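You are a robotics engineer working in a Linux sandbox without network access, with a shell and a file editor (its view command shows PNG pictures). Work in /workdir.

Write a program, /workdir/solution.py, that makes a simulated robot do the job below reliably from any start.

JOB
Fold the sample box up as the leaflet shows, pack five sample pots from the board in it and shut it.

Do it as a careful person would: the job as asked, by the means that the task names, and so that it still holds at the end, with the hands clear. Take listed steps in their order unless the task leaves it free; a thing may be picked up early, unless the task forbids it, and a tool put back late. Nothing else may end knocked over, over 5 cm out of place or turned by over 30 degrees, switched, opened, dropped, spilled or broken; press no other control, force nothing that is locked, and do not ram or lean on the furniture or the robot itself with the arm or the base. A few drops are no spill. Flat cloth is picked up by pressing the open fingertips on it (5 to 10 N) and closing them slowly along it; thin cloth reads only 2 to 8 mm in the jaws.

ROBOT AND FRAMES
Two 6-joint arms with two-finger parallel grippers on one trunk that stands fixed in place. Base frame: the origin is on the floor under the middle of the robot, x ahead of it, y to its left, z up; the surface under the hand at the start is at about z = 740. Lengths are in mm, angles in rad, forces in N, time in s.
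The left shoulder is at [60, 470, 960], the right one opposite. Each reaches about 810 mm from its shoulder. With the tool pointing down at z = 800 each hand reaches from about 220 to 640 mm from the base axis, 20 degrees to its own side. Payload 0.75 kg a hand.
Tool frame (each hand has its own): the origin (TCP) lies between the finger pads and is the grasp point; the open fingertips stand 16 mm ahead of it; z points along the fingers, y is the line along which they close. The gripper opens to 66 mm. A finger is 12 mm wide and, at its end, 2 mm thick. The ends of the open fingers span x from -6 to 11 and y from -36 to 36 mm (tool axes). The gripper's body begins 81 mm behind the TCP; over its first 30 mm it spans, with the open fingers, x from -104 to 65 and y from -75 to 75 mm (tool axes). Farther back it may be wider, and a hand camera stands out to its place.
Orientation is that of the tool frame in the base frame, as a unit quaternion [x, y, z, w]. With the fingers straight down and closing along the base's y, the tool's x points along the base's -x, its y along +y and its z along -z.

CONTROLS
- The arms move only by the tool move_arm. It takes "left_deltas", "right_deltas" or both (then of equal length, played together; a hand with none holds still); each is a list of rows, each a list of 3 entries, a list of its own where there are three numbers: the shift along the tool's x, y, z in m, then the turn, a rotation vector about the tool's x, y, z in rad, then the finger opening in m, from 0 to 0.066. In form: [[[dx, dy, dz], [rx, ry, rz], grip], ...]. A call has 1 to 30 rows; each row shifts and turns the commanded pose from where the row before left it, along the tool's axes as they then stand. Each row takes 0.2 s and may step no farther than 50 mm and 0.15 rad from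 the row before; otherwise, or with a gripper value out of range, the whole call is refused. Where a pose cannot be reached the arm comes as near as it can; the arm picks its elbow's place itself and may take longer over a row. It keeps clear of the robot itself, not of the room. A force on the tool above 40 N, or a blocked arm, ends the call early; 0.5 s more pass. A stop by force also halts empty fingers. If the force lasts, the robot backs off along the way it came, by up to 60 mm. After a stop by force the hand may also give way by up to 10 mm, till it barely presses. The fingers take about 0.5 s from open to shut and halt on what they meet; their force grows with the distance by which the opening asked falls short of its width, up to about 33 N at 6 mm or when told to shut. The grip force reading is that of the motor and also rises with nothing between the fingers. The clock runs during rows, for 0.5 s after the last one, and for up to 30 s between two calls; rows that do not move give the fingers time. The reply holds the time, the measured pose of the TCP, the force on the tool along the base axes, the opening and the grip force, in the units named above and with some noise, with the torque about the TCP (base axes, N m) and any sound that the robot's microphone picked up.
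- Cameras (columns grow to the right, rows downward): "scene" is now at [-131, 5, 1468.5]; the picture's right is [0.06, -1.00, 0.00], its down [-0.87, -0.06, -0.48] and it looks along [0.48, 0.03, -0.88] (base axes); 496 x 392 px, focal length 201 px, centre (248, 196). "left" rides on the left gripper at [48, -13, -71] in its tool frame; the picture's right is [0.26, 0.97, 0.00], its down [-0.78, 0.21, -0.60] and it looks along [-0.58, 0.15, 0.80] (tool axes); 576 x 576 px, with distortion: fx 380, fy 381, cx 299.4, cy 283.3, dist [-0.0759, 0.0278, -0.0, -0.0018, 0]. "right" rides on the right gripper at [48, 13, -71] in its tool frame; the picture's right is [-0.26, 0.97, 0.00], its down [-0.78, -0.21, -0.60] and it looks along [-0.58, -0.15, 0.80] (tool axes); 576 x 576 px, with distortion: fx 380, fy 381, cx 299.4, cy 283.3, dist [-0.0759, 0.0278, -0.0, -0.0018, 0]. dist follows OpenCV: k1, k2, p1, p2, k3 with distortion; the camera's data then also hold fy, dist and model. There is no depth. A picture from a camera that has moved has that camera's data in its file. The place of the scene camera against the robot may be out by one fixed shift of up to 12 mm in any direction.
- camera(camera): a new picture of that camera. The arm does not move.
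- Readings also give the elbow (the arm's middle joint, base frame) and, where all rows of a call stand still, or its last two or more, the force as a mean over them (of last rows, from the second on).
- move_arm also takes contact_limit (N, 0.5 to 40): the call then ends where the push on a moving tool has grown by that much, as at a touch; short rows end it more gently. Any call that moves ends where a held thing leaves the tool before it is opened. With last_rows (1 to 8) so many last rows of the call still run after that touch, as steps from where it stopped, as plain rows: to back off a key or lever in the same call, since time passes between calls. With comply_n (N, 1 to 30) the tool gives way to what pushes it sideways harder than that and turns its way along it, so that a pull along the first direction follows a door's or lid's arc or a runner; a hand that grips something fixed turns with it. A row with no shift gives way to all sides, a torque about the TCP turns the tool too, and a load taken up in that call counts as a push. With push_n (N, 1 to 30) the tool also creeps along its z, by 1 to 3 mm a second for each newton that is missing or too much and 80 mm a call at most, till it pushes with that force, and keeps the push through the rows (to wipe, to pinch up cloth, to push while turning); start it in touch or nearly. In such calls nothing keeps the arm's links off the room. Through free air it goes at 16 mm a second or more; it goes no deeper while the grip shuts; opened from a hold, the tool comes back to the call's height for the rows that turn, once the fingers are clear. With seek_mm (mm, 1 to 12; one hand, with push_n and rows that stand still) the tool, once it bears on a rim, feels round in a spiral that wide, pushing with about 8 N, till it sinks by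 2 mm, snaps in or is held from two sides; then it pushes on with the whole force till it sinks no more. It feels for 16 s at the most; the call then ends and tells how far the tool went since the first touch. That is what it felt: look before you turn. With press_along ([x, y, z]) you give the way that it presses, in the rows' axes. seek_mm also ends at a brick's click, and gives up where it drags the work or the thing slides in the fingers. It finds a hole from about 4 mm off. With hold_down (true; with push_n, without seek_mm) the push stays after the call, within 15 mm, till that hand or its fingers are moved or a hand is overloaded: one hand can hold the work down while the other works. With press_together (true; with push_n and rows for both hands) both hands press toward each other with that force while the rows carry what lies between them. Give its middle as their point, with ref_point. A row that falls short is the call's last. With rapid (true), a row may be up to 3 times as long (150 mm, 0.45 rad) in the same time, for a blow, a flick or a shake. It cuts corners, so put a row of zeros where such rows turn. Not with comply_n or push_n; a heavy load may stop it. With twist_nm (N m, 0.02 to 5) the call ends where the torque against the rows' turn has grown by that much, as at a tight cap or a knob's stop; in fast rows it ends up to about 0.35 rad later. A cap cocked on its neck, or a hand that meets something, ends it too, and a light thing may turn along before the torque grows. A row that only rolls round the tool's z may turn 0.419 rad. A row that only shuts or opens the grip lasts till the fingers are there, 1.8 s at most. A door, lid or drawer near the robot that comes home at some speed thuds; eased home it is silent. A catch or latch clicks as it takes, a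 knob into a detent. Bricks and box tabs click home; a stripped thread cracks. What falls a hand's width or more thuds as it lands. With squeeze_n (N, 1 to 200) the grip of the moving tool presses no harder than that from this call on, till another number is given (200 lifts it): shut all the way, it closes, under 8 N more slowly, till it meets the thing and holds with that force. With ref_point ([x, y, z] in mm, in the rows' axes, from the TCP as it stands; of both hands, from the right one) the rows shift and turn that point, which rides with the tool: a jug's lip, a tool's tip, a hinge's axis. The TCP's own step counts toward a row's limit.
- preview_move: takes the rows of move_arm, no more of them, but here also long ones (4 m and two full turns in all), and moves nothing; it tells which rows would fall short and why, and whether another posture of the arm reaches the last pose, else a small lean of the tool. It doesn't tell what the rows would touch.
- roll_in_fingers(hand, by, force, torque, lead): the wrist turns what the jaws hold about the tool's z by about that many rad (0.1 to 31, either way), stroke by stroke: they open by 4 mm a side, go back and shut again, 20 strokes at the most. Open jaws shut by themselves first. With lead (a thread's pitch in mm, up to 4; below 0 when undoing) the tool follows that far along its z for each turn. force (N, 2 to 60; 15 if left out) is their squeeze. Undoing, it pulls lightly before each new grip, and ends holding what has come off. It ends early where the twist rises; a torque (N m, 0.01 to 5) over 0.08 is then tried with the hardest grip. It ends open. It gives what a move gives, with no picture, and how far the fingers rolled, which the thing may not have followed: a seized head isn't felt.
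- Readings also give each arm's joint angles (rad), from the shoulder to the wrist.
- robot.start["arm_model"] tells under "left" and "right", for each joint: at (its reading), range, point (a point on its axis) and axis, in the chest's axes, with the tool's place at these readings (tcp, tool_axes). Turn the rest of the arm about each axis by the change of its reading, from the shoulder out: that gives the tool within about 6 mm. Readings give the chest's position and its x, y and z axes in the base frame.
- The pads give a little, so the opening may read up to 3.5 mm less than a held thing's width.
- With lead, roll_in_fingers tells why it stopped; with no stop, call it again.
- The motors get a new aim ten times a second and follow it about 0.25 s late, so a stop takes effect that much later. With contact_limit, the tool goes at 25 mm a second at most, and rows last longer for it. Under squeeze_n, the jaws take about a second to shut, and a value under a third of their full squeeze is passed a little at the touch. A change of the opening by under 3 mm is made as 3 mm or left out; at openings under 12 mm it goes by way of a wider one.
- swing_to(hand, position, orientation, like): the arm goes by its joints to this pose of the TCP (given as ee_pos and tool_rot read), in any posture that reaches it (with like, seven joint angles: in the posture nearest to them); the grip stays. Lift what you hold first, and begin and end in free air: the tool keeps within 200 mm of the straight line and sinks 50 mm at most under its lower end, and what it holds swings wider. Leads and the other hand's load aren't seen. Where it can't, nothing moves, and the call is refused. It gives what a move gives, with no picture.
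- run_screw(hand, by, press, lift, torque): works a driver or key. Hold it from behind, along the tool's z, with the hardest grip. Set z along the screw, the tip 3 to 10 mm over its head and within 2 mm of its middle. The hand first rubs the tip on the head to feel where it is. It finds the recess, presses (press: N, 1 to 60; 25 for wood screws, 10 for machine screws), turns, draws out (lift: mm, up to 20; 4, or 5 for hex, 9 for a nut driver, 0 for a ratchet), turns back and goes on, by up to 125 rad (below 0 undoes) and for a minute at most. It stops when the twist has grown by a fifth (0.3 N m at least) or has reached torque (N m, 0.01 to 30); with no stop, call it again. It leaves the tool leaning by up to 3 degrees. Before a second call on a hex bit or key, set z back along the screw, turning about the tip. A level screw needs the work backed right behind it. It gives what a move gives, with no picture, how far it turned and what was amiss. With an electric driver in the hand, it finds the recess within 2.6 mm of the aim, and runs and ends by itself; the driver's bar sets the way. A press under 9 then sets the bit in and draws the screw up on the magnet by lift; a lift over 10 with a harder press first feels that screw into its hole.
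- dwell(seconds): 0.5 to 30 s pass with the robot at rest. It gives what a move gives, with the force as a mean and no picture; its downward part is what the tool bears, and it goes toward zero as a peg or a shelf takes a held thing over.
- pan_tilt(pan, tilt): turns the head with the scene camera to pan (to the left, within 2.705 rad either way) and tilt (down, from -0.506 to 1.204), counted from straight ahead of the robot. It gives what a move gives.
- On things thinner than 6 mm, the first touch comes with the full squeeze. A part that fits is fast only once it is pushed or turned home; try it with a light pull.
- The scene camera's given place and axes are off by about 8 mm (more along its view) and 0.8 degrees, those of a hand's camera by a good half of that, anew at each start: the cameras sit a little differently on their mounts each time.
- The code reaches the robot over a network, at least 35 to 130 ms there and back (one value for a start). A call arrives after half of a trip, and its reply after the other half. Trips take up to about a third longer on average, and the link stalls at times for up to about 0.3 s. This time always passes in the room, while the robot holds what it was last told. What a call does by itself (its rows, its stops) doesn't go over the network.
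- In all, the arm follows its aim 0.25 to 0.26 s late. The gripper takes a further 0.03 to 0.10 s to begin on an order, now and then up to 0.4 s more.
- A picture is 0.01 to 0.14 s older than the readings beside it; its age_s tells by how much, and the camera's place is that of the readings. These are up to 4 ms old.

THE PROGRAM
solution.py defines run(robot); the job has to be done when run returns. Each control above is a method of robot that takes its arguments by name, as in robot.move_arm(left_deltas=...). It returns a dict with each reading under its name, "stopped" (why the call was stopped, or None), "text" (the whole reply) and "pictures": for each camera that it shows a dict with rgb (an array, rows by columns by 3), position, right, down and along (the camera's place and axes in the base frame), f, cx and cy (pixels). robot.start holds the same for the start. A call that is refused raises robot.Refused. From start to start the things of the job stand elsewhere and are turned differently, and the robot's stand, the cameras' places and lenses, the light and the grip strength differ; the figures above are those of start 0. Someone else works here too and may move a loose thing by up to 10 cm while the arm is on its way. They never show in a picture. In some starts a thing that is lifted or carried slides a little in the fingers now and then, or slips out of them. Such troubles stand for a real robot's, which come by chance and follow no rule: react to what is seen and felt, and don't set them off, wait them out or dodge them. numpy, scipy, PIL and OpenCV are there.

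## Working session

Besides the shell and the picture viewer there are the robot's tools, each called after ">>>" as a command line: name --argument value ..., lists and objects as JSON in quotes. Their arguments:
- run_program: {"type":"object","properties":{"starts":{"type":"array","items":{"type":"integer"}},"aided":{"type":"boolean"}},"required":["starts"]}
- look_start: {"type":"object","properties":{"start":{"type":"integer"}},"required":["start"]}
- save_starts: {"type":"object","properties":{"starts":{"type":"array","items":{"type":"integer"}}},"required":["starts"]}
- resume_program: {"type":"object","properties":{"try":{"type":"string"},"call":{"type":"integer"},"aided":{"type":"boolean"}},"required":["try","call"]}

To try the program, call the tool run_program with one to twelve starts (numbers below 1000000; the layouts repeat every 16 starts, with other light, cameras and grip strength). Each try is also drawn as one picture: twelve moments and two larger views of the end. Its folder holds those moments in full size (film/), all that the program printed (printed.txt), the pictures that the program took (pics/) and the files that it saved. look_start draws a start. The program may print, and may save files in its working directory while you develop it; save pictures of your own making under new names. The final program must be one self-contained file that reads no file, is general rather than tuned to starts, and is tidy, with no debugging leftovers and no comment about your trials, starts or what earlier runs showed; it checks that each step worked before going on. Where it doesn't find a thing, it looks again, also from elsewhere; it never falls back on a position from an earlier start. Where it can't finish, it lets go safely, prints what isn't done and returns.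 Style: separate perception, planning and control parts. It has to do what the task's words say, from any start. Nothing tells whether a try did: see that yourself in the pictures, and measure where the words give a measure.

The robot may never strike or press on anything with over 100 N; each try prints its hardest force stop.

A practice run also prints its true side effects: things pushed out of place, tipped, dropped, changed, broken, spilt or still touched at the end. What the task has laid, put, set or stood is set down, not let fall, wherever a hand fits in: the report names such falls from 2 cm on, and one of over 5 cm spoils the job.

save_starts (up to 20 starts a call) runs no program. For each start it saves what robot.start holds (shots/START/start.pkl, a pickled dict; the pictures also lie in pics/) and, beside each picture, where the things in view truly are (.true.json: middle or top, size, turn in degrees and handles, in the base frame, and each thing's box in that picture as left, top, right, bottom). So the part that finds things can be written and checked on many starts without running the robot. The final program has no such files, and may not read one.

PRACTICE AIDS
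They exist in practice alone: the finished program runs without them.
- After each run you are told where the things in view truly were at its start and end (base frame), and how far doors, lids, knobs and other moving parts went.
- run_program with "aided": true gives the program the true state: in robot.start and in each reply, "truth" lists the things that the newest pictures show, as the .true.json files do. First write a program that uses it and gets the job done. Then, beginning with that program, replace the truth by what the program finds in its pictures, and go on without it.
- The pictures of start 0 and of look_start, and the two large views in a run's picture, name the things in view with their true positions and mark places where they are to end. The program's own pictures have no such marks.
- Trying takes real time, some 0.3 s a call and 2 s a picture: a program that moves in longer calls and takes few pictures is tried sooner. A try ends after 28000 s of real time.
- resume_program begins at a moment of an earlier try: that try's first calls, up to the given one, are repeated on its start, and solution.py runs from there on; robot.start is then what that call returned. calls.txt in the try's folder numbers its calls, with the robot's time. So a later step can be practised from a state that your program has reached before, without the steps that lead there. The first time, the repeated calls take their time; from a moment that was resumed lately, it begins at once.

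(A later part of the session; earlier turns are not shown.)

```bash
cd /workdir; sed -n 430,860p src/c_plan.py
```

```text
                   'slip': fork(lid_top(np.linspace(11, 9, 6), np.linspace(inmost + 6, 128, 6))),
                   'press': pressed, 'leave': pressed.onward(20 * Z, 4) + pressed.shifted(20 * Z).onward(60 * Z, 20)}
        ways.append(Way(strokes, FRONT, ({'back wall': 90, 'lid': 65},), cost=abs(lean) / 5, leading=LID))
    return tuple(ways)


@functools.cache
def lid_ways():
    """Ways for the hand behind: one finger sweeps back wall and lid over, and the other ends as a stop behind the wall.

    The lid is bent from low down, so that the wall stands before the wings come down on the ears."""
    ways, walls = [], ramp(40, 90, 5)
    rising = np.r_[vectors(0, [235, 225, 210], [100, 102, 105]), vectors(0, 74 + 170 * cosd(walls), CARD / 2 + 170 * sind(walls))]
    sliding, bending = ramp(rising[-1], (0, 75.5, 87), 14), ramp((0, 75.5, 87), (0, 33, 85), 5)
    points = np.r_[rising, sliding, bending]
    tilts = np.r_[np.full(len(rising), 20), np.linspace(20, 42, len(sliding) + 1)[1:], np.full(len(bending), 42)]
    gaps = np.r_[np.linspace(20, FULL_GAP, len(rising)), np.full(len(sliding) + len(bending), FULL_GAP)]
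    behind = vectors(0, [79, 76, 74, 73.5], 40)
    _, across, up = (lid_top(28, 54) - behind).T
    for flip, lean in itertools.product((1, -1), (0, -15, 15, -28, 28)):
        sweep = Stroke.of_tip(points, hand_rot(90, tilts, lean, flip), gaps, -flip)
        stop = Stroke.of_tip(behind, hand_rot(90, np.degrees(np.arctan2(up, -across)), lean, flip), np.hypot(across, up), flip)
        strokes = {'descend': sweep[[0] * 5].shifted(vectors(0, 0, np.linspace(100, 0, 5))), 'sweep': sweep + stop,
                   'leave': stop.onward(12 * Y, 4) + stop.shifted(12 * Y).onward(70 * Z, 18)}
        ways.append(Way(strokes, (), ({}, {'back wall': 90}, SHUT), cost=abs(lean) / 5, leading=LID, partners=tuck_ways()))
    return tuple(ways)


SHUT = dict.fromkeys(LID, 90.0)
BACK_PEAK = 96.0
HOLD_SPOTS = {'rear of base': grid(np.arange(-48, 49, 12), [22, 35, 48], [CARD]),
              'middle of base': grid(np.arange(-60, 61, 15), [-22, -8, 6, 20], [CARD]),
              'wall top': grid([-80, -40, 0, 40, 80], [-70.5], [52.4])}
HOLD_LEANS, HOLD_ROLLS = (0, 15, 25, 30, 35, 40, 45), np.arange(-180, 180, 30)


def hold_spots(way):
    return np.concatenate([spots for name, spots in HOLD_SPOTS.items() if name in way.held_on])


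def plan_hold(hand, world, way, others):
    """The best pose in which a hand can press the box on the table while the other hand takes its way, and its room."""
    spots = hold_spots(way)
    spot, lean, roll = grid(np.arange(len(spots)), HOLD_LEANS, HOLD_ROLLS).T
    spots = spots[spot.astype(int)]
    points = world.box.frame.out(spots)
    poses = Stroke.of_tip(points, leaning(hand, points, lean, roll))
    joints = solve_arm(hand, poses.tcp, poses.rot)
    spare = np.minimum(joint_room(hand, joints), AMPLE)
    cost = lean / 8 + np.linalg.norm(spots, axis=1) / 40 + np.abs(joints[:, 5])
    order, best, least = np.argsort(cost - spare), (None, -np.inf), -np.inf
    order = order[spare[order] >= 0]
    for left in np.split(order, np.arange(120, len(order), 120)):
        for stage in (*way.stages, None):
            left = left[(spare[left] >= 0) & (spare[left] - cost[left] > least)]
            if len(left):
                balls = Arm(hand, joints[left]).balls(0.0)
                room = room_between(balls, others) if stage is None else ball_room(balls, world.bent(stage), way.held_on)
                spare[left] = np.minimum(spare[left], room)
        for number in left[spare[left] >= 0]:
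            if spare[number] - cost[number] > least:
                best, least = (poses[int(number)], spare[number]), spare[number] - cost[number] + 1
    return best


def rim_room(world, stages):
    """The mm that the moving panels have to spare from the other things while they pass through these stages."""
    rim = np.concatenate([world.box.bent(stage).rim(25, stage) for stage in stages])
    rim = rim[rim[:, 2] > TABLE_Z + 2 * CARD]
    return min(solid.distance(rim).min() for solid in world.fixtures()) - BODY_MARGIN if len(rim) else np.inf


def partner_room(plan, world, others):
    """The mm that the hand with this plan has to spare, from the other arm as well."""
    if plan is None:
        return -np.inf
    path = plan.way.outline.placed(world.box.frame)
    balls = Arm(plan.hand, solve_arm(plan.hand, path.tcp, path.rot)).balls(path.gap)
    return min(plan.merit + plan.way.cost, room_between(balls, others).min() + HAND_MARGIN / 2)


def choose(ways, world, enough=np.inf, hands=HANDS):
    """The best plan that these ways offer where the box now is, or the first with enough room; None if there is none."""
    ranked, box_room = [], rim_room(world, ways[0].stages)
    for way, hand in itertools.product(ways, hands) if box_room >= 0 else ():
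        path = way.outline.placed(world.box.frame)
        joints = solve_arm(hand, path.tcp, path.rot)
        spare = min(joint_room(hand, joints).min(), box_room, AMPLE, *-3 * TABLE.distance(path.tip[path.tip[:, 2] < TABLE_Z + 5]))
        if spare >= 0 and np.abs(np.diff(joints, axis=0)).max() < np.pi:
            ranked.append((spare - way.cost, spare, way, hand, joints))
    best, partners = None, {}
    for merit, spare, way, hand, joints in sorted(ranked, key=lambda entry: -entry[0]):
        if best and (best.merit >= merit or best.merit + best.way.cost >= enough):
            break
        balls, hold = Arm(hand, joints).balls(way.outline.gap), None
        spare = min(spare, *(ball_room(balls, world.bent(stage), way.touching, way.leading).min() for stage in way.stages))
        if way.held_on and spare >= 0:
            hold, hold_room = plan_hold(OTHER[hand], world, way, balls)
            spare = min(spare, hold_room)
        if way.partners and spare >= 0:
            if hand not in partners:
                partners[hand] = choose(way.partners, world, enough, [OTHER[hand]])
            spare = min(spare, partner_room(partners[hand], world, Arm(hand, joints[-5]).balls(FULL_GAP)))
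        if spare >= 0 and (not best or spare - way.cost > best.merit):
            best = Plan(way, hand, spare - way.cost, hold, partners.get(hand))
    return best


# ======================================================================================================================
# Planning: where the box has to stand for a step, and how it gets there
# ======================================================================================================================

MAP_CORNER, MAP_CELL, MAP_SIZE, MAP_HEIGHTS = np.array([-150.0, -700.0]), 5.0, np.array([250, 350]), (2, 40, 130)
YAW_TO_MM, PASSING_ROOM, GOOD_ROOM, HOLDER_REACH, FAR_AWAY = 3.0, 14.0, 8.0, 680.0, (5000, 0, 0)
REACH_RADII, REACH_YAWS = np.arange(100, 900, 20.0), np.arange(-180, 181, 7.5)


def thinned(points, spacing):
    """One low and one high point, at most, of each square of this size."""
    points = vectors(*points[:, :2].T, np.take(MAP_HEIGHTS, points[:, 2] > 20))
    return points[np.unique(np.round(points / spacing), axis=0, return_index=True)[1]]


def place_gaps(places, place):
    """How far each of the places is from one place, with turns counted as mm."""
    return np.hypot(np.linalg.norm(places[:, :2] - place[:2], axis=1), YAW_TO_MM * wrap(places[:, 2] - place[2]))


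class Floor:
    """Where on the table the box has room and can be held, and the shortest ways to there.

    It keeps to places that it can leave again once both side walls stand."""

    def __init__(self, world):
        cells = MAP_CORNER + MAP_CELL * grid(*map(np.arange, MAP_SIZE))
        layers = [np.min([solid.distance(vectors(*cells.T, TABLE_Z + height)) for solid in world.fixtures()], axis=0)
                  for height in MAP_HEIGHTS]
        self.map = np.array([layer - MAP_CELL * distance_transform_edt(layer < 0) for layer in np.reshape(layers, (-1, *MAP_SIZE))])
        may_turn = bool(grip_ways(world.box)[0][0].touching)
        walled = world.box.bent(ROLLED).rim(20, SIDES if may_turn else ())
        self.rim = thinned(world.box.frame.into(np.r_[world.box.rim(20), walled[world.box.frame.into(walled)[:, 1] < 74]]), 14)
        here, self.step = world.box.place, 15.0 if may_turn else 6.0
        axes = [now + self.step * np.arange(min(0, np.ceil((low - now) / self.step)), max(0, (high - now) // self.step) + 1)
                for now, (low, high) in zip(here, [(280, 660), (-150, 600)])]
        axes.append(here[2] + np.arange(0, 360 if may_turn else 1, self.step / YAW_TO_MM))
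        self.places, self.shape = grid(*axes), list(map(len, axes))
        self.start = int(np.argmin(np.linalg.norm(self.places - here, axis=1)))
        self.room, overhang = self.survey(self.rim, self.places)
        self.grip = np.max([self.grip_room(ways) for ways in grip_ways(world.box)], axis=0)
        self.toll = (1 + np.maximum(PASSING_ROOM - self.room, 0) / 2 + np.maximum(30 - self.room, 0) / 30 + overhang / 100
                     + np.maximum(GOOD_ROOM - self.grip, 0))
        self.explore()

    def grip_room(self, ways):
        """For each place, a guess at the room for a hand that holds the box in one of these ways."""
        body = ways[0].outline.tip[-1] * (1, 1, 0) + vectors(*grid((-60, 0, 60), (-45, 45)).T, MAP_HEIGHTS[2])
        return np.minimum(reach_at(ways, self.places), self.survey(body, self.places)[0] - 20)

    def work_room(self, box, way, places):
        """For each place, a guess at the room that the raised panels and the hand leave in a step."""
        rim = box.frame.into(np.concatenate([box.bent(stage).rim(25, stage) for stage in way.stages]))
        wrists = way.outline.tcp - 90 * way.outline.rot[..., 2]
        return np.minimum(self.survey(thinned(rim[rim[:, 2] > 20], 20), places)[0] - BODY_MARGIN,
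                          self.survey(thinned(wrists, 30), places)[0] - 35)

    def survey(self, rim, places):
        """For each place, the mm between points of the box and the other things, and how far they overhang the table."""
        rooms, overhangs = [], []
        for some in np.array_split(places, len(places) // 4000 + 1):
            points = rim[:, :2] @ np.swapaxes(turn(2, some[:, 2])[:, :2, :2], 1, 2) + some[:, None, :2]
            cells = np.clip(np.round((points - MAP_CORNER) / MAP_CELL).astype(int), 0, MAP_SIZE - 1)
            rooms.append(self.map[np.searchsorted(MAP_HEIGHTS, rim[:, 2]), cells[..., 0], cells[..., 1]].min(-1, initial=99))
            overhangs.append((np.abs(points - TABLE.frame.origin[:2]) - TABLE.half[:2]).max((1, 2), initial=0))
        return np.concatenate(rooms), np.concatenate(overhangs)

    def explore(self):
        """Finds the ways. Where the box has too little room now, it may go only where it gets more."""
        leeway = place_gaps(self.places, self.places[self.start]) / 25 - 3
        free = np.all([room >= np.minimum(room[self.start] + leeway, 2) for room in (self.room, self.grip)], axis=0)
        nodes = np.arange(len(free)).reshape(self.shape)
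        pairs = [(nodes[1:], nodes[:-1], 1), (nodes[:, 1:], nodes[:, :-1], 1), (nodes[1:, 1:], nodes[:-1, :-1], 1.4),
                 (nodes[1:, :-1], nodes[:-1, 1:], 1.4), (nodes, np.roll(nodes, 1, axis=2), 1)]
        one, other, length = (np.concatenate([np.broadcast_to(pair[i], pair[0].shape).ravel() for pair in pairs]) for i in range(3))
        kept, tolls = free[one] & free[other], self.step * length * (self.toll[one] + self.toll[other]) / 2
        links = coo_matrix((tolls[kept], (one[kept], other[kept])), (len(free),) * 2)
        self.lengths, self.before = dijkstra(links, directed=False, indices=self.start, return_predecessors=True)

    def shun(self, place):
        self.toll += 40 * np.exp(-(place_gaps(self.places, place) / 40) ** 2)
        self.explore()

    def path_to(self, node):
        """Places from where the box is to one of the places, in as few straight legs as cost no more than that way."""
        nodes = [node]
        while nodes[0] != self.start:
            nodes.insert(0, self.before[nodes[0]])
        corners, scale = self.places[nodes], np.array([1, 1, YAW_TO_MM])
        corners[:, 2] = np.unwrap(corners[:, 2], period=360)
        path, first, tolls = [corners[:1]], 0, self.toll.reshape(self.shape)
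        while first < len(nodes) - 1:
            for last in range(len(nodes) - 1, first, -1):
                leg = ramp(corners[first] * scale, corners[last] * scale, 12) / scale
                passed = map_coordinates(tolls, ((leg - self.places[0]) * scale / self.step).T, order=1, mode='grid-wrap')
                allowed = self.toll[nodes[first + 1:last + 1]]
                if passed.max() <= allowed.max() + 0.5 and (passed - 1).sum() <= (allowed - 1).sum() + 2:
                    break
            path.append(leg)
            first = last
        return np.concatenate(path)


@functools.cache
def reach_table(ways):
    """The room that an arm has in the best of these ways, by distance and yaw of the box as seen from its shoulder."""
    places = grid(SHOULDER['left'][0] + REACH_RADII, SHOULDER['left'][1:2], REACH_YAWS)
    rots, origins = turn(2, places[:, 2:]), vectors(places[:, :1], places[:, 1:2], TABLE_Z)
    best = np.full(len(places), -40.0)
    for way in sorted(ways, key=lambda way: way.cost):
        marks, chosen = np.c_[way.outline.tcp, 200 * way.outline.rot.reshape(-1, 9)], [0]
        for _ in range(6):
            chosen.append(np.argmax(cdist(marks, marks[chosen]).min(-1)))
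        poses, open_ = way.outline[sorted(chosen)], best < AMPLE - way.cost
        joints = solve_arm('left', rotate(rots[open_], poses.tcp) + origins[open_], rots[open_] @ poses.rot)
        spare = np.where(np.ptp(joints[..., 3:], axis=1).max(-1) < 3.6, joint_room('left', joints).min(-1), -40)
        best[open_] = np.maximum(best[open_], np.minimum(spare, 2 * AMPLE) - way.cost)
    return best.reshape(len(REACH_RADII), -1)


def reach_at(ways, places, hands=HANDS):
    """A quick guess at the merit of the best plan for each of many places of the box."""
    best = np.full(len(places), -np.inf)
    for hand in hands:
        x, y = (places[:, :2] - SHOULDER[hand][:2]).T
        at = [(np.hypot(x, y) - REACH_RADII[0]) / np.diff(REACH_RADII)[0],
              (wrap(places[:, 2] - np.degrees(np.arctan2(y, x))) - REACH_YAWS[0]) / np.diff(REACH_YAWS)[0]]
        merit = map_coordinates(reach_table(ways), at, order=1, mode='nearest')
        if ways[0].held_on:
            spots = hold_spots(ways[0])[:, :2] @ np.swapaxes(turn(2, places[:, 2])[:, :2, :2], 1, 2) + places[:, None, :2]
            merit = np.minimum(merit, HOLDER_REACH - np.linalg.norm(spots - SHOULDER[OTHER[hand]][:2], axis=-1).min(-1))
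        if ways[0].partners:
            merit = np.minimum(merit, reach_at(ways[0].partners, places, [OTHER[hand]]))
        best = np.maximum(best, merit)
    return best


def best_station(floor, world, agenda, tries=60):
    """The place of the floor from which most of the coming steps can be done. The agenda lists groups of steps in order."""
    def worth(merits):
        total, onward, merits = 0.0, True, iter(merits)
        for group in agenda:
            group = np.array([next(merits) for _ in group])
            total = total + onward * (np.clip(group / GOOD_ROOM, 0, 1) * (1 + np.clip(group, 0, AMPLE) / 100)).sum(0)
            onward = onward & (group >= GOOD_ROOM).all(0)
        return total

    steps, nodes = sum(agenda, []), np.flatnonzero(np.isfinite(floor.lengths))
    places = floor.places[nodes]
    tolls = floor.lengths[nodes] / 1500 + sum(np.maximum(1 - room[nodes] / PASSING_ROOM, 0) for room in (floor.room, floor.grip))
    guesses, stages = [], itertools.accumulate((step.result for step in steps), Box.bent, initial=world.box)
    for step, box in zip(steps, stages):
        guesses.append(np.minimum(reach_at(step.ways(box), places), floor.work_room(box, step.ways(box)[0], places)))
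    guesses = np.array(guesses)
    hopes, best, best_worth = np.where(worth(guesses) > 0, worth(guesses) - tolls, -np.inf), None, -np.inf
    for attempt in range(tries):
        at = np.argmax(hopes)
        if hopes[at] <= best_worth + attempt / tries:
            break
        merits, there = np.full(len(steps), -1.0), world.at(places[at])
        for number, step in enumerate(steps):
            hoped = np.r_[merits[:number], guesses[number:, at]]
            if worth(hoped) > worth(np.r_[merits[:number], -1, hoped[number + 1:]]):
                plan = choose(step.ways(there.box), there, AMPLE - 5)
                merits[number] = max(plan.merit, 0.5) if plan else -1
            there = there.bent(step.result)
        if worth(merits) > 0 and worth(merits) - tolls[at] > best_worth:
            best, best_worth = nodes[at], worth(merits) - tolls[at]
        gaps = place_gaps(places, places[at])
        hopes -= (hopes[at] - worth(merits) + tolls[at]) * np.exp(-(gaps / 70) ** 2)
        hopes[gaps < 25] = -np.inf
    return best


def plan_slide(world, path):
    """The hold with which the box can be moved farthest along a path, and the part of the path that it allows."""
    best, rots = (1, np.inf, None), turn(2, path[:, 2])
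    for way, hand in itertools.product(sum(grip_ways(world.box), ()), HANDS):
        held = way.strokes['hold'][-1].placed(way.frame)
        joints = solve_arm(hand, rotate(rots, held.tcp) + vectors(*path[:, :2].T, TABLE_Z), rots @ held.rot)
        spare = np.where(np.abs(np.diff(joints, axis=0, prepend=joints[:1])).max(-1) < 0.6, joint_room(hand, joints), -1)
        if spare[:2].min() < 0 or not choose([way], world.at(path[0]), hands=[hand]):
            continue
        spare = np.minimum(spare, ball_room(Arm(hand, joints).balls(34.0), world.at(FAR_AWAY)))
        for count in range(np.argmax(np.r_[spare, -1] < 0), 1, -1):
            merit = min(spare[:count].min(), AMPLE) - way.cost
            if (count, merit) > best[:2] and choose([way], world.at(path[count - 1]), hands=[hand]):
                best = (count, merit, Plan(way, hand, merit))
    return best[2], path[:best[0]]


def plan_station(world, agenda, snags=()):
    """A path to the best place for the coming steps, along which the box can be held all the way; or None."""
    floor = Floor(world)
    for snag in snags:
        floor.shun(snag)
    for _ in range(5):
        node = best_station(floor, world, agenda)
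        if node is None:
            break
        path = rest = floor.path_to(node)
        while len(rest) > 1 and (count := len(plan_slide(world, rest)[1])) > 1:
            rest = rest[count - 1:]
        if len(rest) == 1:
            return path
        floor.shun(rest[:3][-1])
    return None


@dataclass
class Step:
    """A step of the folding: the panels that it moves, the angles at which it leaves them, and the least that will do."""
    name: str
    kind: str
    panels: tuple
    result: dict
    least: dict

    def ways(self, box):
        for_panel = {'flap': flap_ways, 'ear': ear_ways, 'wall': wall_ways}
        if self.kind in for_panel:
            return for_panel[self.kind](self.panels[0])
        if self.kind == 'back':
            return back_ways(*(4 * round(box.angles[name] / 4) for name in self.panels))
        return {'front': front_ways, 'lid': lid_ways}[self.kind]()

    def holds(self, box):
        return all(box.angles[name] >= least for name, least in self.least.items())


def flap_step(name, angle):
    return Step(name, 'flap', (name,), {name: angle}, {name: angle - 15})


FOLDING = [[flap_step(name, 86.0) for name in SIDES],
           [Step(name, 'ear', (name,), {name: 85.0, PANELS[name].parent: 80.0}, {name: 76}) for name in PANELS if 'ear' in name],
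           [Step(f'{name} upright', 'wall', (name,), {name: 85.0}, {name: 78}) for name in SIDES],
           [Step('front wall', 'front', ('front wall', 'inner wall'), ROLLED, dict.fromkeys(FRONT[:3], 78))],
           [flap_step('left lid wing', 100.0), flap_step('right lid wing', 100.0), flap_step('lid flap', 66.0)],
           [Step('back wall', 'back', ('back wall', 'lid'), {'back wall': 41.0, 'lid': 2.0}, {'back wall': 30})]]
CLOSING = [[Step('lid', 'lid', ('back wall', 'lid', 'lid flap'), SHUT, {'back wall': 80, 'lid': 80})]]


# ======================================================================================================================
# Planning: the pots
# ======================================================================================================================

POT_SPOTS = np.array([(-52, 27), (52, 27), (0, 0), (-52, -27), (52, -27)], float)
GRIP_HEADINGS, GRIP_LEANS = np.arange(-180, 180, 15.0), np.array([0.0, -12, 12, -24, 24, -34, 34])
GRIP_HEIGHT, HOVER, RELEASE_GAP = 18.0, 80.0, 49.0


@dataclass
class Carry:
    """A hand, the feet of a pot before and after it is carried, and the poses of the hand as seen from each."""
    hand: str
    start: np.ndarray
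    goal: np.ndarray
    pick: Stroke
    place: Stroke
    merit: float


def pot_grips(gap):
    headings, leans = grid(GRIP_HEADINGS, GRIP_LEANS).T
    return Stroke.of_pads(GRIP_HEIGHT * Z, hand_rot(headings, 0, leans), gap)


def rate_grips(hand, foot, gap, world):
    """The merit of each grip on a pot that stands here, by heading and lean."""
    grips = pot_grips(gap).shifted(foot)
    joints = solve_arm(hand, grips.tcp + np.linspace(0, HOVER, 3)[:, None, None] * Z, grips.rot)
    spare = np.where(np.ptp(joints, axis=0).max(-1) < 1, joint_room(hand, joints).min(0), -1)
    reached = spare >= 0
    if reached.any():
        spare[reached] = np.minimum(spare[reached], ball_room(Arm(hand, joints[:, reached]).balls(gap), world).min(0))
    merit = np.where(spare >= 0, np.minimum(spare, AMPLE) - np.abs(joints[0, :, 5]), -np.inf)
    return merit.reshape(len(GRIP_HEADINGS), -1) - np.abs(GRIP_LEANS) / 4


def plan_carry(hand, world, start, goal):
    """The pot keeps upright if the hand leans alike at both ends."""
    world = world.without(start)
    picks, places = rate_grips(hand, start, FULL_GAP, world), rate_grips(hand, goal, RELEASE_GAP, world)
    merits = np.minimum(picks.max(0), places.max(0))
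    lean = int(np.argmax(merits))
    pick, place = (int(np.argmax(rated[:, lean])) * len(GRIP_LEANS) + lean for rated in (picks, places))
    return Carry(hand, start, goal, pot_grips(FULL_GAP)[pick], pot_grips(RELEASE_GAP)[place], merits[lean])


def plan_packing(world):
    """The next carry: of a pot into the box, or else to a free place where the arm nearer to the box can take it over."""
    def distance(hand, point):
        return np.linalg.norm(point[:2] - SHOULDER[hand][:2])

    free = [world.box.frame.out([*spot, CARD]) for spot in POT_SPOTS
            if all(np.linalg.norm(spot - taken) > 2 * POT_RADIUS + 3 for taken in world.packed)]
    near, far = sorted(HANDS, key=lambda hand: distance(hand, world.box.frame.origin))
    pots, fallback = sorted(world.pots, key=lambda pot: distance(near, pot)), []
    for hand, pot in itertools.product((near, far), pots):
        for goal in sorted(free, key=lambda goal: -distance(OTHER[hand], goal)):
            fallback.append(plan_carry(hand, world, pot, goal))
            if fallback[-1].merit >= GOOD_ROOM:
                return fallback[-1]
    solids = [*world.things()[1:], *world.box.solids().values()]
    stops = [world.foot(x, y) for x, y in grid(np.arange(270, 600, 25.0), np.arange(-200, 250, 25.0))]
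    stops = [stop for stop in stops if min(solid.distance(stop + 10 * Z) for solid in solids) > 2.6 * POT_RADIUS
             and np.ptp([world.foot(*stop[:2] + 1.3 * POT_RADIUS * way)[2] for way in grid((-1, 1), (-1, 1))]) == 0]
    for stop in sorted(stops, key=lambda stop: max(distance(hand, stop) for hand in HANDS))[:12] if pots else ():
        onward = max((plan_carry(near, world, stop, goal).merit for goal in free), default=-np.inf)
        relay = plan_carry(far, world, pots[0], stop)
        fallback.append(replace(relay, merit=min(relay.merit, onward)))
        if fallback[-1].merit >= GOOD_ROOM:
            break
    best = max(fallback, key=lambda carry: carry.merit, default=None)
    return best if best and np.isfinite(best.merit) else None
```

```bash
cd /workdir; cat src/b_vision.py
```

```text
# ======================================================================================================================
# Perception: models of the things are laid over the pictures and moved until their edges match
# ======================================================================================================================

# How the logarithms of red, green and blue rise from the surroundings into a thing; UNKNOWN takes any change.
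CARD_TONE, BOARD_TONE, WHITE_TONE, UNKNOWN = np.array([[-1.2, 3.4, -1.2], [-3, 6.3, -3], [0, 0, 0.8], [0, 0, 0]])
ANY_TONES = np.array([[0, 1, 0], [-1, 2, -1], [1.5, 0, -1.5]], np.float32)
CLEAR_EDGE = 0.2
JOINT_DOUBT = np.radians([0.5, 1.2, 1.5, 2.0, 3.0, 2.0])
MOUNT_DOUBT = {'scene': (8, 8, 8, 0.8, 0.8, 0.8), 'left': (4, 4, 4, 0.3, 0.3, 0.3), 'right': (4, 4, 4, 0.3, 0.3, 0.3)}
POSE_DOUBT = (0.8, 0.8, 0.8, 0.2, 0.2, 0.2)
SEARCHED = (440, 0), (250, 560)


@dataclass
class Calibration:
    """Where a camera is said to sit on its hand, and how the arm and the camera differ from what is said."""
    seat: Frame = None
    joints: np.ndarray = field(default_factory=lambda: np.zeros(6))
    shift: np.ndarray = field(default_factory=lambda: np.zeros(3))
    mount: np.ndarray = field(default_factory=lambda: np.zeros(6))


def read_pose(reading, hand):
    return np.array(reading[hand + '_ee_pos'], float), Rotation.from_quat(reading[hand + '_tool_rot']).as_matrix()


def read_joints(reading, hand):
    return solve_arm(hand, *read_pose(reading, hand))


def read_gap(reading, hand):
    return float(np.clip(reading[hand + '_finger_gap'], 0, FULL_GAP))


def read_camera(picture):
    axes = Rotation.from_matrix(np.column_stack([picture['right'], picture['down'], picture['along']]))
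    return Frame(np.array(picture['position'], float), axes.as_matrix())


def first_calibrations(start):
    seats = {hand: Frame(*read_pose(start, hand)).inverse() @ read_camera(start['pictures'][hand]) for hand in HANDS}
    return {camera: Calibration(seats.get(camera)) for camera in ('scene',) + HANDS}


class View:
    """One picture and the place of the camera that took it."""

    def __init__(self, camera, picture, reading, calibrations):
        self.camera, self.calibrations = camera, calibrations
        self.tones = np.log(cv2.GaussianBlur(picture['rgb'].astype(np.float32), (0, 0), 0.8) + 10)
        self.focal = np.array([picture['f'], picture.get('fy', picture['f'])])
        self.centre = np.array([picture['cx'], picture['cy']])
        self.distortion = np.array(picture.get('dist', np.zeros(5)), float)
        self.joints = {hand: read_joints(reading, hand) for hand in HANDS}
        self.gaps = {hand: read_gap(reading, hand) for hand in HANDS}
        self.mounted = calibrations[camera].seat or read_camera(picture)
        if camera in HANDS:
            tool = read_camera(picture) @ self.mounted.inverse()
            self.joints[camera] = solve_arm(camera, tool.origin, tool.rot)
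        self.nudge = np.zeros(6)
        self.blind = self.find_blind()

    def carrier(self):
        """The true frame of the hand that carries the camera."""
        if self.camera not in HANDS:
            return Frame.flat(0, 0, 0)
        calibration = self.calibrations[self.camera]
        arm = Arm(self.camera, self.joints[self.camera] + calibration.joints)
        return Frame(arm.tcp + calibration.shift, arm.rot) @ Frame.of_step(self.nudge)

    def frame(self):
        return self.carrier() @ self.mounted @ Frame.of_step(self.calibrations[self.camera].mount)

    def project(self, points):
        """Pixels of points given in the camera's frame."""
        flat = points[..., :2] / np.maximum(points[..., 2:], 1)
        x, y = flat[..., 0], flat[..., 1]
        k1, k2, p1, p2, _ = self.distortion
        r2 = np.minimum(x * x + y * y, 2.5)
        skew = np.stack([2 * p1 * x * y + p2 * (r2 + 2 * x * x), p1 * (r2 + 2 * y * y) + 2 * p2 * x * y], -1)
        return (flat * (1 + k1 * r2 + k2 * r2 * r2)[..., None] + skew) * self.focal + self.centre

    def rays(self, pixels):
        matrix = np.array([[self.focal[0], 0, self.centre[0]], [0, self.focal[1], self.centre[1]], Z])
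        flat = cv2.undistortPoints(np.asarray(pixels, float).reshape(-1, 1, 2), matrix, self.distortion)[:, 0]
        return unit(vectors(*flat.T, 1)) @ self.frame().rot.T

    def find_blind(self, cell=4):
        """The pixels in which the robot itself, or the rim of the picture, is in the way."""
        rows, columns = self.tones.shape[:2]
        grid = np.stack(np.meshgrid(np.arange(cell / 2, columns, cell), np.arange(cell / 2, rows, cell)), -1)
        eye, rays = self.frame().origin, self.rays(grid)
        blind = PLINTH.hides(eye, eye + 1500 * rays, 6)
        for hand in HANDS:
            if hand == self.camera:
                centres, radii = self.carrier().out(hand_balls(self.gaps[hand])) - eye, HAND_BALLS[:, 3] + 3
                centres, radii = centres[BALL_SIDES != 0], radii[BALL_SIDES != 0]
            else:
                arm = Arm(hand, self.joints[hand] + self.calibrations[hand].joints)
                centres, radii = arm.balls(self.gaps[hand]) - eye, BALL_RADII + 8
            ahead = np.maximum(rays @ centres.T, 0)
            blind |= ((centres ** 2).sum(-1) - ahead ** 2 < radii ** 2).any(-1)
        blind = cv2.resize(blind.reshape(grid.shape[:2]).astype(np.uint8), (columns, rows), interpolation=0)
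        return np.pad(blind[3:-3, 3:-3], 3, constant_values=1) > 0

    def index(self, pixels):
        rows, columns = self.blind.shape
        return (np.clip(pixels[..., 1] + 0.5, 0, rows - 1).astype(int),
                np.clip(pixels[..., 0] + 0.5, 0, columns - 1).astype(int))

    def match(self, inner, outer, tone):
        """For each row of pairs of points in the camera's frame, how well the pairs lie across edges."""
        inner, outer = self.index(self.project(inner)), self.index(self.project(outer))
        strength = edge_strength(self.tones[inner] - self.tones[outer], tone) / CLEAR_EDGE
        return (np.clip(strength - 0.4, -0.4, 1) * ~(self.blind[inner] | self.blind[outer])).mean(-1)


def edge_strength(change, tone):
    strength = (change * tone).sum(-1)
    return strength if tone.any(-1).all() else np.where(tone.any(-1), strength, np.linalg.norm(change @ ANY_TONES.T, axis=-1))


@dataclass
class Edges:
    """Points on the edges of a thing, each with the way along and out of the edge, its tone and the part it is on."""
    points: np.ndarray
    along: np.ndarray
    outward: np.ndarray
    tone: np.ndarray
    part: np.ndarray

    @staticmethod
    def of_outline(corners, step, tone, part=0, closed=True):
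        """For corners that run counterclockwise round a flat face."""
        corners = np.asarray(corners, float)
        ends = np.roll(corners, -1, axis=0)
        normal = unit(np.cross(corners - corners[0], ends - corners[0]).sum(0))
        points, along = [], []
        for a, b in zip(corners, ends if closed else ends[:-1]):
            count = int(np.linalg.norm(b - a) / step + 0.3)
            points += [a + (b - a) * (i + 0.5) / count for i in range(count)]
            along += [unit(b - a)] * count
        return Edges(np.array(points), np.array(along), np.cross(along, normal), np.tile(tone, (len(points), 1)),
                     np.full(len(points), part))

    def __len__(self):
        return len(self.points)

    def __add__(self, other):
        return Edges(*(np.concatenate(pair) for pair in zip(vars(self).values(), vars(other).values())))

    def __getitem__(self, chosen):
        return Edges(*(part[chosen] for part in vars(self).values()))

    def placed(self, frames):
        origins, rots = np.array([f.origin for f in frames])[self.part], np.array([f.rot for f in frames])[self.part]
        return Edges(rotate(rots, self.points) + origins, rotate(rots, self.along), rotate(rots, self.outward),
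                     self.tone, np.zeros_like(self.part))


class Shape:
    """A rigid thing on the table, with the numbers that place it: x, y and yaw."""

    def __init__(self, values, outline=None):
        self.values, self.outline = np.array(values, float), outline

    def frames(self, view):
        return [on_table(self.values[:3])]

    def edges(self, view):
        return self.outline


def trace_blank():
    """The edges of all panels, and for each point on a crease the number of the panel that turns about it."""
    def rectangle(xs, ys):
        return vectors(np.take(sorted(xs), (0, 1, 1, 0)), np.take(sorted(ys), (0, 0, 1, 1)), CARD)

    names, traced, creases = list(PANELS), [], []
    for number, (name, panel) in enumerate(PANELS.items()):
        corners = vectors(*panel.outline.T, CARD)
        if cv2.contourArea(panel.outline.astype(np.float32), oriented=True) < 0:
            corners = corners[::-1]
        edges = Edges.of_outline(corners, 5, CARD_TONE, number)
        crease = np.zeros(len(edges), int)
        for other, neighbour in enumerate(PANELS.values()):
            beyond = (edges.points + 1.2 * edges.outward)[:, :2]
            meets = [cv2.pointPolygonTest(neighbour.outline.astype(np.float32), tuple(p), False) > 0 for p in beyond]
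            if other != number:
                crease[meets] = max(number, other)
        if name == 'inner wall':
            on_tab = (np.abs(np.abs(edges.points[:, 0]) - np.mean(TAB_SPAN)) < np.ptp(TAB_SPAN) / 2)
            edges.points[on_tab & (edges.outward[:, 1] < -0.9), 1] -= TAB_LENGTH
        traced.append(edges)
        creases.append(crease)
    for side in (-1, 1):
        slot = Edges.of_outline(rectangle(np.multiply(side, SLOT_SPAN), SLOT_ROW), 4, -CARD_TONE, names.index('base'))
        traced.append(slot)
        creases.append(np.zeros(len(slot), int))
    return sum(traced[1:], traced[0]), np.concatenate(creases)


BLANK_EDGES, BLANK_CREASES = trace_blank()


class BoxShape(Shape):
    """The box, with the angle of every panel after its place. Panels in doubt, and what hangs on them, are left out."""

    def __init__(self, box, in_doubt=()):
        super().__init__(np.r_[box.place, list(box.angles.values())])
        self.shown = np.array([not set(lineage(name)) & set(in_doubt) for name in PANELS])

    @property
    def box(self):
        return Box(*self.values[:3], dict(zip(list(PANELS)[1:], self.values[3:])))

    def frames(self, view):
        return list(self.box.panel_frames().values())

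    def edges(self, view):
        frames, eye = self.frames(view), view.frame().origin
        angles = np.r_[90.0, self.values[3:]]
        marked = (np.abs(angles[BLANK_CREASES]) > 30) & self.shown[BLANK_CREASES] & self.shown[BLANK_EDGES.part]
        edges, creased = BLANK_EDGES[marked], BLANK_CREASES[marked] > 0
        raised = np.array([frame.rot[2, 2] < 0.97 or frame.out(PANELS[name].frame.origin)[2] > TABLE_Z + 8
                           for name, frame in zip(PANELS, frames)])[edges.part]
        edges.tone[raised | creased] = UNKNOWN
        edges.points[raised, 2] = CARD / 2
        placed = edges.placed(frames)
        near = placed.points + 5 * unit(eye - placed.points)
        hidden = [solid.hides(eye, near) & (edges.part != part)
                  for part, solid in enumerate(self.box.solids().values()) if self.shown[part]]
        return edges[~np.any(hidden, axis=0)]


class PotShape(Shape):
    """A pot, placed by x, y, an idle yaw and the height of its foot over the table."""

    def frames(self, view):
        return [Frame.flat(*self.values[:2], 0, TABLE_Z + self.values[3])]

    def edges(self, view):
        circle = np.linspace(0, 360, 36, endpoint=False)
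        outward = vectors(cosd(circle), sind(circle), 0)
        rim = Edges(POT_RADIUS * outward + POT_HEIGHT * Z, np.cross(Z, outward), outward,
                    np.tile(WHITE_TONE, (len(circle), 1)), np.zeros(len(circle), int))
        rim.points[outward @ self.frames(view)[0].into(view.frame().origin) > POT_RADIUS, 2] -= POT_LID
        return rim


class Fingers(Shape):
    """The two open fingers of the hand that carries the camera."""

    def frames(self, view):
        return [view.carrier()]

    def edges(self, view):
        lines = []
        for side in (-1, 1):
            inner, outer = vectors([-1.14, 9.12], side * (view.gaps[view.camera] / 2 - 0.18), TIP_AHEAD)
            corners = [inner + vectors(-10.2, 2.4 * side, -30), inner, outer, outer + vectors(5, 10.7 * side, -25)]
            lines.append(Edges.of_outline(corners, 1.6, UNKNOWN, closed=False))
        return lines[0] + lines[1]


class Sighting:
    """One thing in one view: where its edges should show, and where edges do show nearby."""

    def __init__(self, view, shape, screens=()):
        self.view, self.shape, self.screens = view, shape, screens

    def visible(self):
        edges = self.shape.edges(self.view)
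        points, frame = edges.placed(self.shape.frames(self.view)).points, self.view.frame()
        local = frame.into(points)
        seen = local[:, 2] > 20
        if not isinstance(self.shape, Fingers):
            seen &= ~self.view.blind[self.view.index(self.view.project(local))]
        for solid in self.screens:
            seen &= ~solid.hides(frame.origin, points)
        return edges[seen]

    def pixels(self, offset=0.0):
        points = self.edges.placed(self.shape.frames(self.view)).points
        return self.view.project(self.view.frame().into(points + offset))

    def measure(self, reach):
        self.edges = self.visible()
        placed, pixels = self.edges.placed(self.shape.frames(self.view)), self.pixels()
        self.normals = unit(self.pixels(placed.along) - pixels)[:, ::-1] * (1, -1)
        self.normals *= np.sign(((self.pixels(placed.outward) - pixels) * self.normals).sum(-1) + 1e-9)[:, None]
        self.found, self.weights = pixels, np.zeros(len(pixels))
        if not len(pixels):
            return
        steps = np.arange(-reach - 1.5, reach + 1.6, 0.5)
        line = (pixels[:, None] + steps[:, None] * self.normals[:, None]).astype(np.float32)
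        tones = cv2.remap(self.view.tones, line, None, cv2.INTER_LINEAR, borderMode=cv2.BORDER_REPLICATE)
        strength, steps = edge_strength(tones[:, :-4] - tones[:, 4:], self.edges.tone[:, None]), steps[2:-2]
        best = np.argmax((strength * np.exp(-0.5 * (steps / reach) ** 2))[:, 1:-1], axis=1) + 1
        before, peak, after = (strength[np.arange(len(best)), best + k] for k in (-1, 0, 1))
        between = np.clip((before - after) / np.minimum(before + after - 2 * peak, -1e-6) / 2, -1, 1)
        self.found = pixels + (steps[best] + between / 2)[:, None] * self.normals
        self.weights = np.clip(2 * peak / CLEAR_EDGE - 0.3, 0, 1)

    def misses(self):
        return ((self.found - self.pixels()) * self.normals).sum(-1)

    def agreement(self):
        """For each visible point of an edge, how far the picture bears it out."""
        self.measure(4)
        return self.weights * (np.abs(self.misses()) < 2.2)


def adjust(sightings, unknowns, reaches):
    """Changes the unknowns, given as (values, expected values, doubts), until the models' edges lie on the pictures'."""
    free = [(values, i, mean, doubt) for values, means, doubts in unknowns
            for i, (mean, doubt) in enumerate(zip(np.broadcast_to(means, len(values)).tolist(), doubts)) if doubt > 0]
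    for reach in reaches:
        for sighting in sightings:
            sighting.measure(reach)
        misses, weights = np.concatenate([s.misses() for s in sightings]), np.concatenate([s.weights for s in sightings])
        slopes = np.zeros((len(misses), len(free)))
        for column, (values, i, _, doubt) in enumerate(free):
            values[i] += doubt / 100
            slopes[:, column] = 100 * (misses - np.concatenate([s.misses() for s in sightings]))
            values[i] -= doubt / 100
        astray, step = np.array([(mean - values[i]) / doubt for values, i, mean, doubt in free]), np.zeros(len(free))
        for _ in range(8):
            trust = slopes.T * weights / (1 + ((misses - slopes @ step) / (reach / 4)) ** 2) / 4
            step = np.linalg.solve(trust @ slopes + np.eye(len(free)), trust @ misses + astray)
        for (values, i, _, doubt), change in zip(free, step):
            values[i] += change * doubt


def grid(*axes):
    return np.stack(np.meshgrid(*axes, indexing='ij'), -1).reshape(-1, len(axes))


def around(middle, reach, step):
    return middle + step * np.arange(-round(reach / step), round(reach / step) + 1)


def rate_places(view, shape, places, slack, count=110):
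    """How well the picture shows the thing at each of many places (x, y, yaw), give or take the slack."""
    edges = shape.edges(view).placed(shape.frames(view))
    edges = edges[np.unique(np.linspace(0, len(edges) - 1, count).astype(int))]
    home, camera = on_table(shape.values[:3]), view.frame()
    pairs = [home.into(edges.points + way * slack * edges.outward) for way in (-1, 1)]
    ratings = []
    for some in np.array_split(places, len(places) // 2000 + 1):
        rots, origins = np.swapaxes(turn(2, some[:, 2]), 1, 2), vectors(some[:, :1], some[:, 1:2], TABLE_Z)
        ratings.append(view.match(*(camera.into(points @ rots + origins) for points in pairs), edges.tone))
    return np.concatenate(ratings)


def search(view, shape, places, step, yaw_step):
    """Puts the thing at the best of these places, which lie a step apart; tells how well it shows there."""
    ratings = rate_places(view, shape, places, step)
    best = places[np.argsort(ratings)[-40:]]
    finer = (best[:, None] + grid(*[around(0, s / 2, s / 4) for s in (step, step, yaw_step)])).reshape(-1, 3)
    ratings = rate_places(view, shape, finer, max(step / 2, 3.0), 300)
    shape.values[:3] = finer[np.argmax(ratings)]
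    return ratings.max()


def align(view, shape, reach):
    """Turns a hand's view by up to so many degrees, till the thing shows where it is held to be."""
    edges = Sighting(view, shape).visible().placed(shape.frames(view))
    camera, hand = view.frame(), view.carrier()
    turns = grid(around(0, reach, 0.8), around(0, reach, 0.8), around(0, reach, 2.0))
    rots = Rotation.from_rotvec(turns, degrees=True).as_matrix()
    slack = 0.014 * np.linalg.norm(edges.points - camera.origin, axis=1, keepdims=True)
    ratings = view.match(*(camera.into(edges.points + way * slack * edges.outward) @ rots for way in (-1, 1)), edges.tone)
    rot = view.mounted.rot @ rots[np.argmax(ratings)] @ view.mounted.rot.T
    pivot = hand.into(camera.origin)
    view.nudge[:] = np.r_[pivot - rot @ pivot, np.degrees(to_rotvec(rot))]
    view.blind = view.find_blind()


def match_view(view, shape, screens):
    """Finds how far a hand is from where it reads, from a thing of known place; tells how well the thing then shows."""
    align(view, shape, 7)
    sighting = Sighting(view, shape, screens)
    adjust([sighting], [(view.nudge, 0, (25, 25, 25, 4, 4, 4))], (12, 8, 5, 3))
    return sighting.agreement().mean()


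def find_mount(view):
    """From the sight of its own fingers, finds where a hand's camera sits."""
    fingers, mount = Fingers([]), view.calibrations[view.camera].mount
    sighting = Sighting(view, fingers)
    mount[:] = 0
    sighting.measure(1)
    shifts = grid(around(0, 13, 1), around(0, 12, 1), around(0, 14, 2))
    pixels = view.project(view.mounted.into(sighting.edges.points) - shifts[:, None])
    tones = cv2.GaussianBlur(view.tones, (0, 0), 1.5)
    change = tones[view.index(pixels - 3 * sighting.normals)] - tones[view.index(pixels + 3 * sighting.normals)]
    mount[:3] = shifts[np.argmax(np.minimum(edge_strength(change, UNKNOWN), 0.4).mean(-1))]
    adjust([sighting], [(mount, 0, MOUNT_DOUBT[view.camera])], (8, 5, 3))
    return sighting.agreement().mean()


def calibrate(views, shape):
    """Finds the errors of the arms and cameras, together with the place of the box, from several views of it."""
    calibrations, sightings = views[0].calibrations, [Sighting(view, shape) for view in views]
    unknowns = [(shape.values, shape.values, (30, 30, 10))]
    for camera in sorted({view.camera for view in views}):
        unknowns.append((calibrations[camera].mount, 0, MOUNT_DOUBT[camera]))
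        if camera in HANDS:
            unknowns += [(calibrations[camera].joints, 0, JOINT_DOUBT), (calibrations[camera].shift, 0, (1.5, 1.5, 1.5))]
    for view in views:
        if view.camera in HANDS:
            sightings.append(Sighting(view, Fingers([])))
            unknowns.append((view.nudge, 0, POSE_DOUBT))
    adjust(sightings, unknowns, (5, 4, 3))
    return [s.agreement().mean() for s in sightings]


def find_blank(view):
    shape = BoxShape(Box(400, 0, 0))
    search(view, shape, grid(np.arange(190, 680, 14.0), np.arange(-480, 560, 14.0), np.arange(-180, 180, 6.0)), 14, 6)
    sighting = Sighting(view, shape)
    adjust([sighting], [(shape.values, shape.values, (30, 30, 10))], (3, 2))
    return shape if sighting.agreement().sum() > 130 else None


def find_pots(view, middle, reach, foot, least=0.45):
    """The pots that stand at this height near a place, the clearest first."""
    eye = view.frame().origin
    step = max(2.0, np.linalg.norm(eye - vectors(*middle, TABLE_Z)) / 250)
    places = grid(around(middle[0], reach[0], step), around(middle[1], reach[1], step), [0.0])
    ratings = rate_places(view, PotShape([*middle, 0, foot]), places, 2 + step / 2)
    pots = []
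    while ratings.max() > least and len(pots) < 2 * POT_COUNT:
        pot = PotShape([*places[np.argmax(ratings)], foot])
        adjust([Sighting(view, pot)], [(pot.values, pot.values, (5, 5))], (4, 3))
        ratings[np.linalg.norm(places[:, :2] - pot.values[:2], axis=1) < 1.7 * POT_RADIUS] = -1
        pots.append(vectors(*pot.values[:2], TABLE_Z + foot))
    return pots


def board_shape(place):
    corners = vectors(*(np.array([(-1, -1), (1, -1), (1, 1), (-1, 1)]) * BOARD_HALF[:2]).T, 2 * BOARD_HALF[2])
    return Shape(place, Edges.of_outline(corners, 5, BOARD_TONE))


def find_board(view, pots):
    middle = np.median(pots, axis=0)
    shape = board_shape([*middle[:2], 0])
    places = grid(around(middle[0], 60, 6), around(middle[1], 60, 6), np.arange(0, 180, 3.0))
    inside = np.abs(rotate(turn(2, -places[:, 2:]), np.array(pots) - vectors(places[:, :1], places[:, 1:2], 0)))
    carried = (inside[..., :2] < np.array(BOARD_HALF[:2]) - POT_RADIUS / 2).all(-1).sum(-1)
    search(view, shape, places[carried == carried.max()], 6, 3)
    adjust([Sighting(view, shape, map(pot_solid, pots))], [(shape.values, shape.values, (4, 4, 2))], (2,))
    return shape.values


def refind_board(view, place):
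    """The board stays where it was unless it shows clearly better somewhere near."""
    shape = board_shape(place)
    before = search(view, shape, np.array([place]), 6, 3)
    after = search(view, shape, grid(around(place[0], 114, 6), around(place[1], 114, 6), around(place[2], 30, 3)), 6, 3)
    return shape.values if after > before + 0.1 else place


def find_leaflet(view):
    """The place of the leaflet, which faces the robot, or None."""
    shape = Shape([600, 400, -90], Edges.of_outline(LEAFLET_SHEET, 8, WHITE_TONE))
    places = grid(np.arange(300, 950, 16.0), np.arange(-800, 800, 16.0), np.arange(-150, -29, 5.0))
    if search(view, shape, places, 16, 5) < 0.4:
        return None
    adjust([Sighting(view, shape)], [(shape.values, shape.values, (10, 10, 4))], (3, 2))
    return shape.values


def find_world(view, box):
    """The things around the blank, or None if the pots on their board do not show."""
    pots = find_pots(view, *SEARCHED, 2 * BOARD_HALF[2], 0.5)[:POT_COUNT]
    return World(box, find_board(view, pots), find_leaflet(view), pots) if len(pots) > 2 else None


def fit_box(view, box, screens, reaches=(12, 8, 5, 3), in_doubt=()):
    """Fits a box that is nearly right to a view, and tells how well the view bears it out, from 0 to 1."""
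    shape = BoxShape(box, in_doubt)
    sighting = Sighting(view, shape, screens)
    doubts = [6, 6, 2] + [4 * (angle > 10) for angle in box.angles.values()]
    adjust([sighting], [(shape.values, shape.values.copy(), doubts), (view.nudge, 0, POSE_DOUBT)], reaches)
    agreement = sighting.agreement()
    weights = 1 + sighting.edges.tone.any(-1)
    return shape.box, (weights * agreement).sum() / (weights.sum() + 20)


def find_box(view, box, screens, reach, sweep, in_doubt=()):
    """Looks for the box, in the shape that it is held to have, within so many mm and degrees of its last place."""
    shape = BoxShape(box, in_doubt)
    step = np.linalg.norm(view.frame().origin - box.frame.origin) / 60
    yaw_step = step / 2.5
    search(view, shape, grid(around(box.x, reach, step), around(box.y, reach, step), around(box.yaw, sweep, yaw_step)), step, yaw_step)
    return fit_box(view, shape.box, screens, (6, 4, 3), in_doubt)


def find_angles(sights, screens, in_doubt):
    """The angles of the panels in doubt, from views that are each given with the box as it was found in them.

    Each panel hangs on the one before it. The first two are looked for together."""
    def support(angles):
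        total = 0.0
        for view, box in sights:
            sighting = Sighting(view, BoxShape(box.bent(angles), in_doubt[len(angles):]), screens)
            agreement = sighting.agreement()
            total += (agreement[np.array([in_doubt[0] in lineage(name) for name in PANELS])[sighting.edges.part]] - 0.6).sum()
        return total

    found = {}
    for names in filter(None, (in_doubt[:2], in_doubt[2:])):
        tried = grid(*(np.arange(0, 112, min(2.0 + len(names), 300 / PANELS[name].length)) for name in names))
        found = max(({**found, **dict(zip(names, angles))} for angles in tried), key=support)
    return found
```

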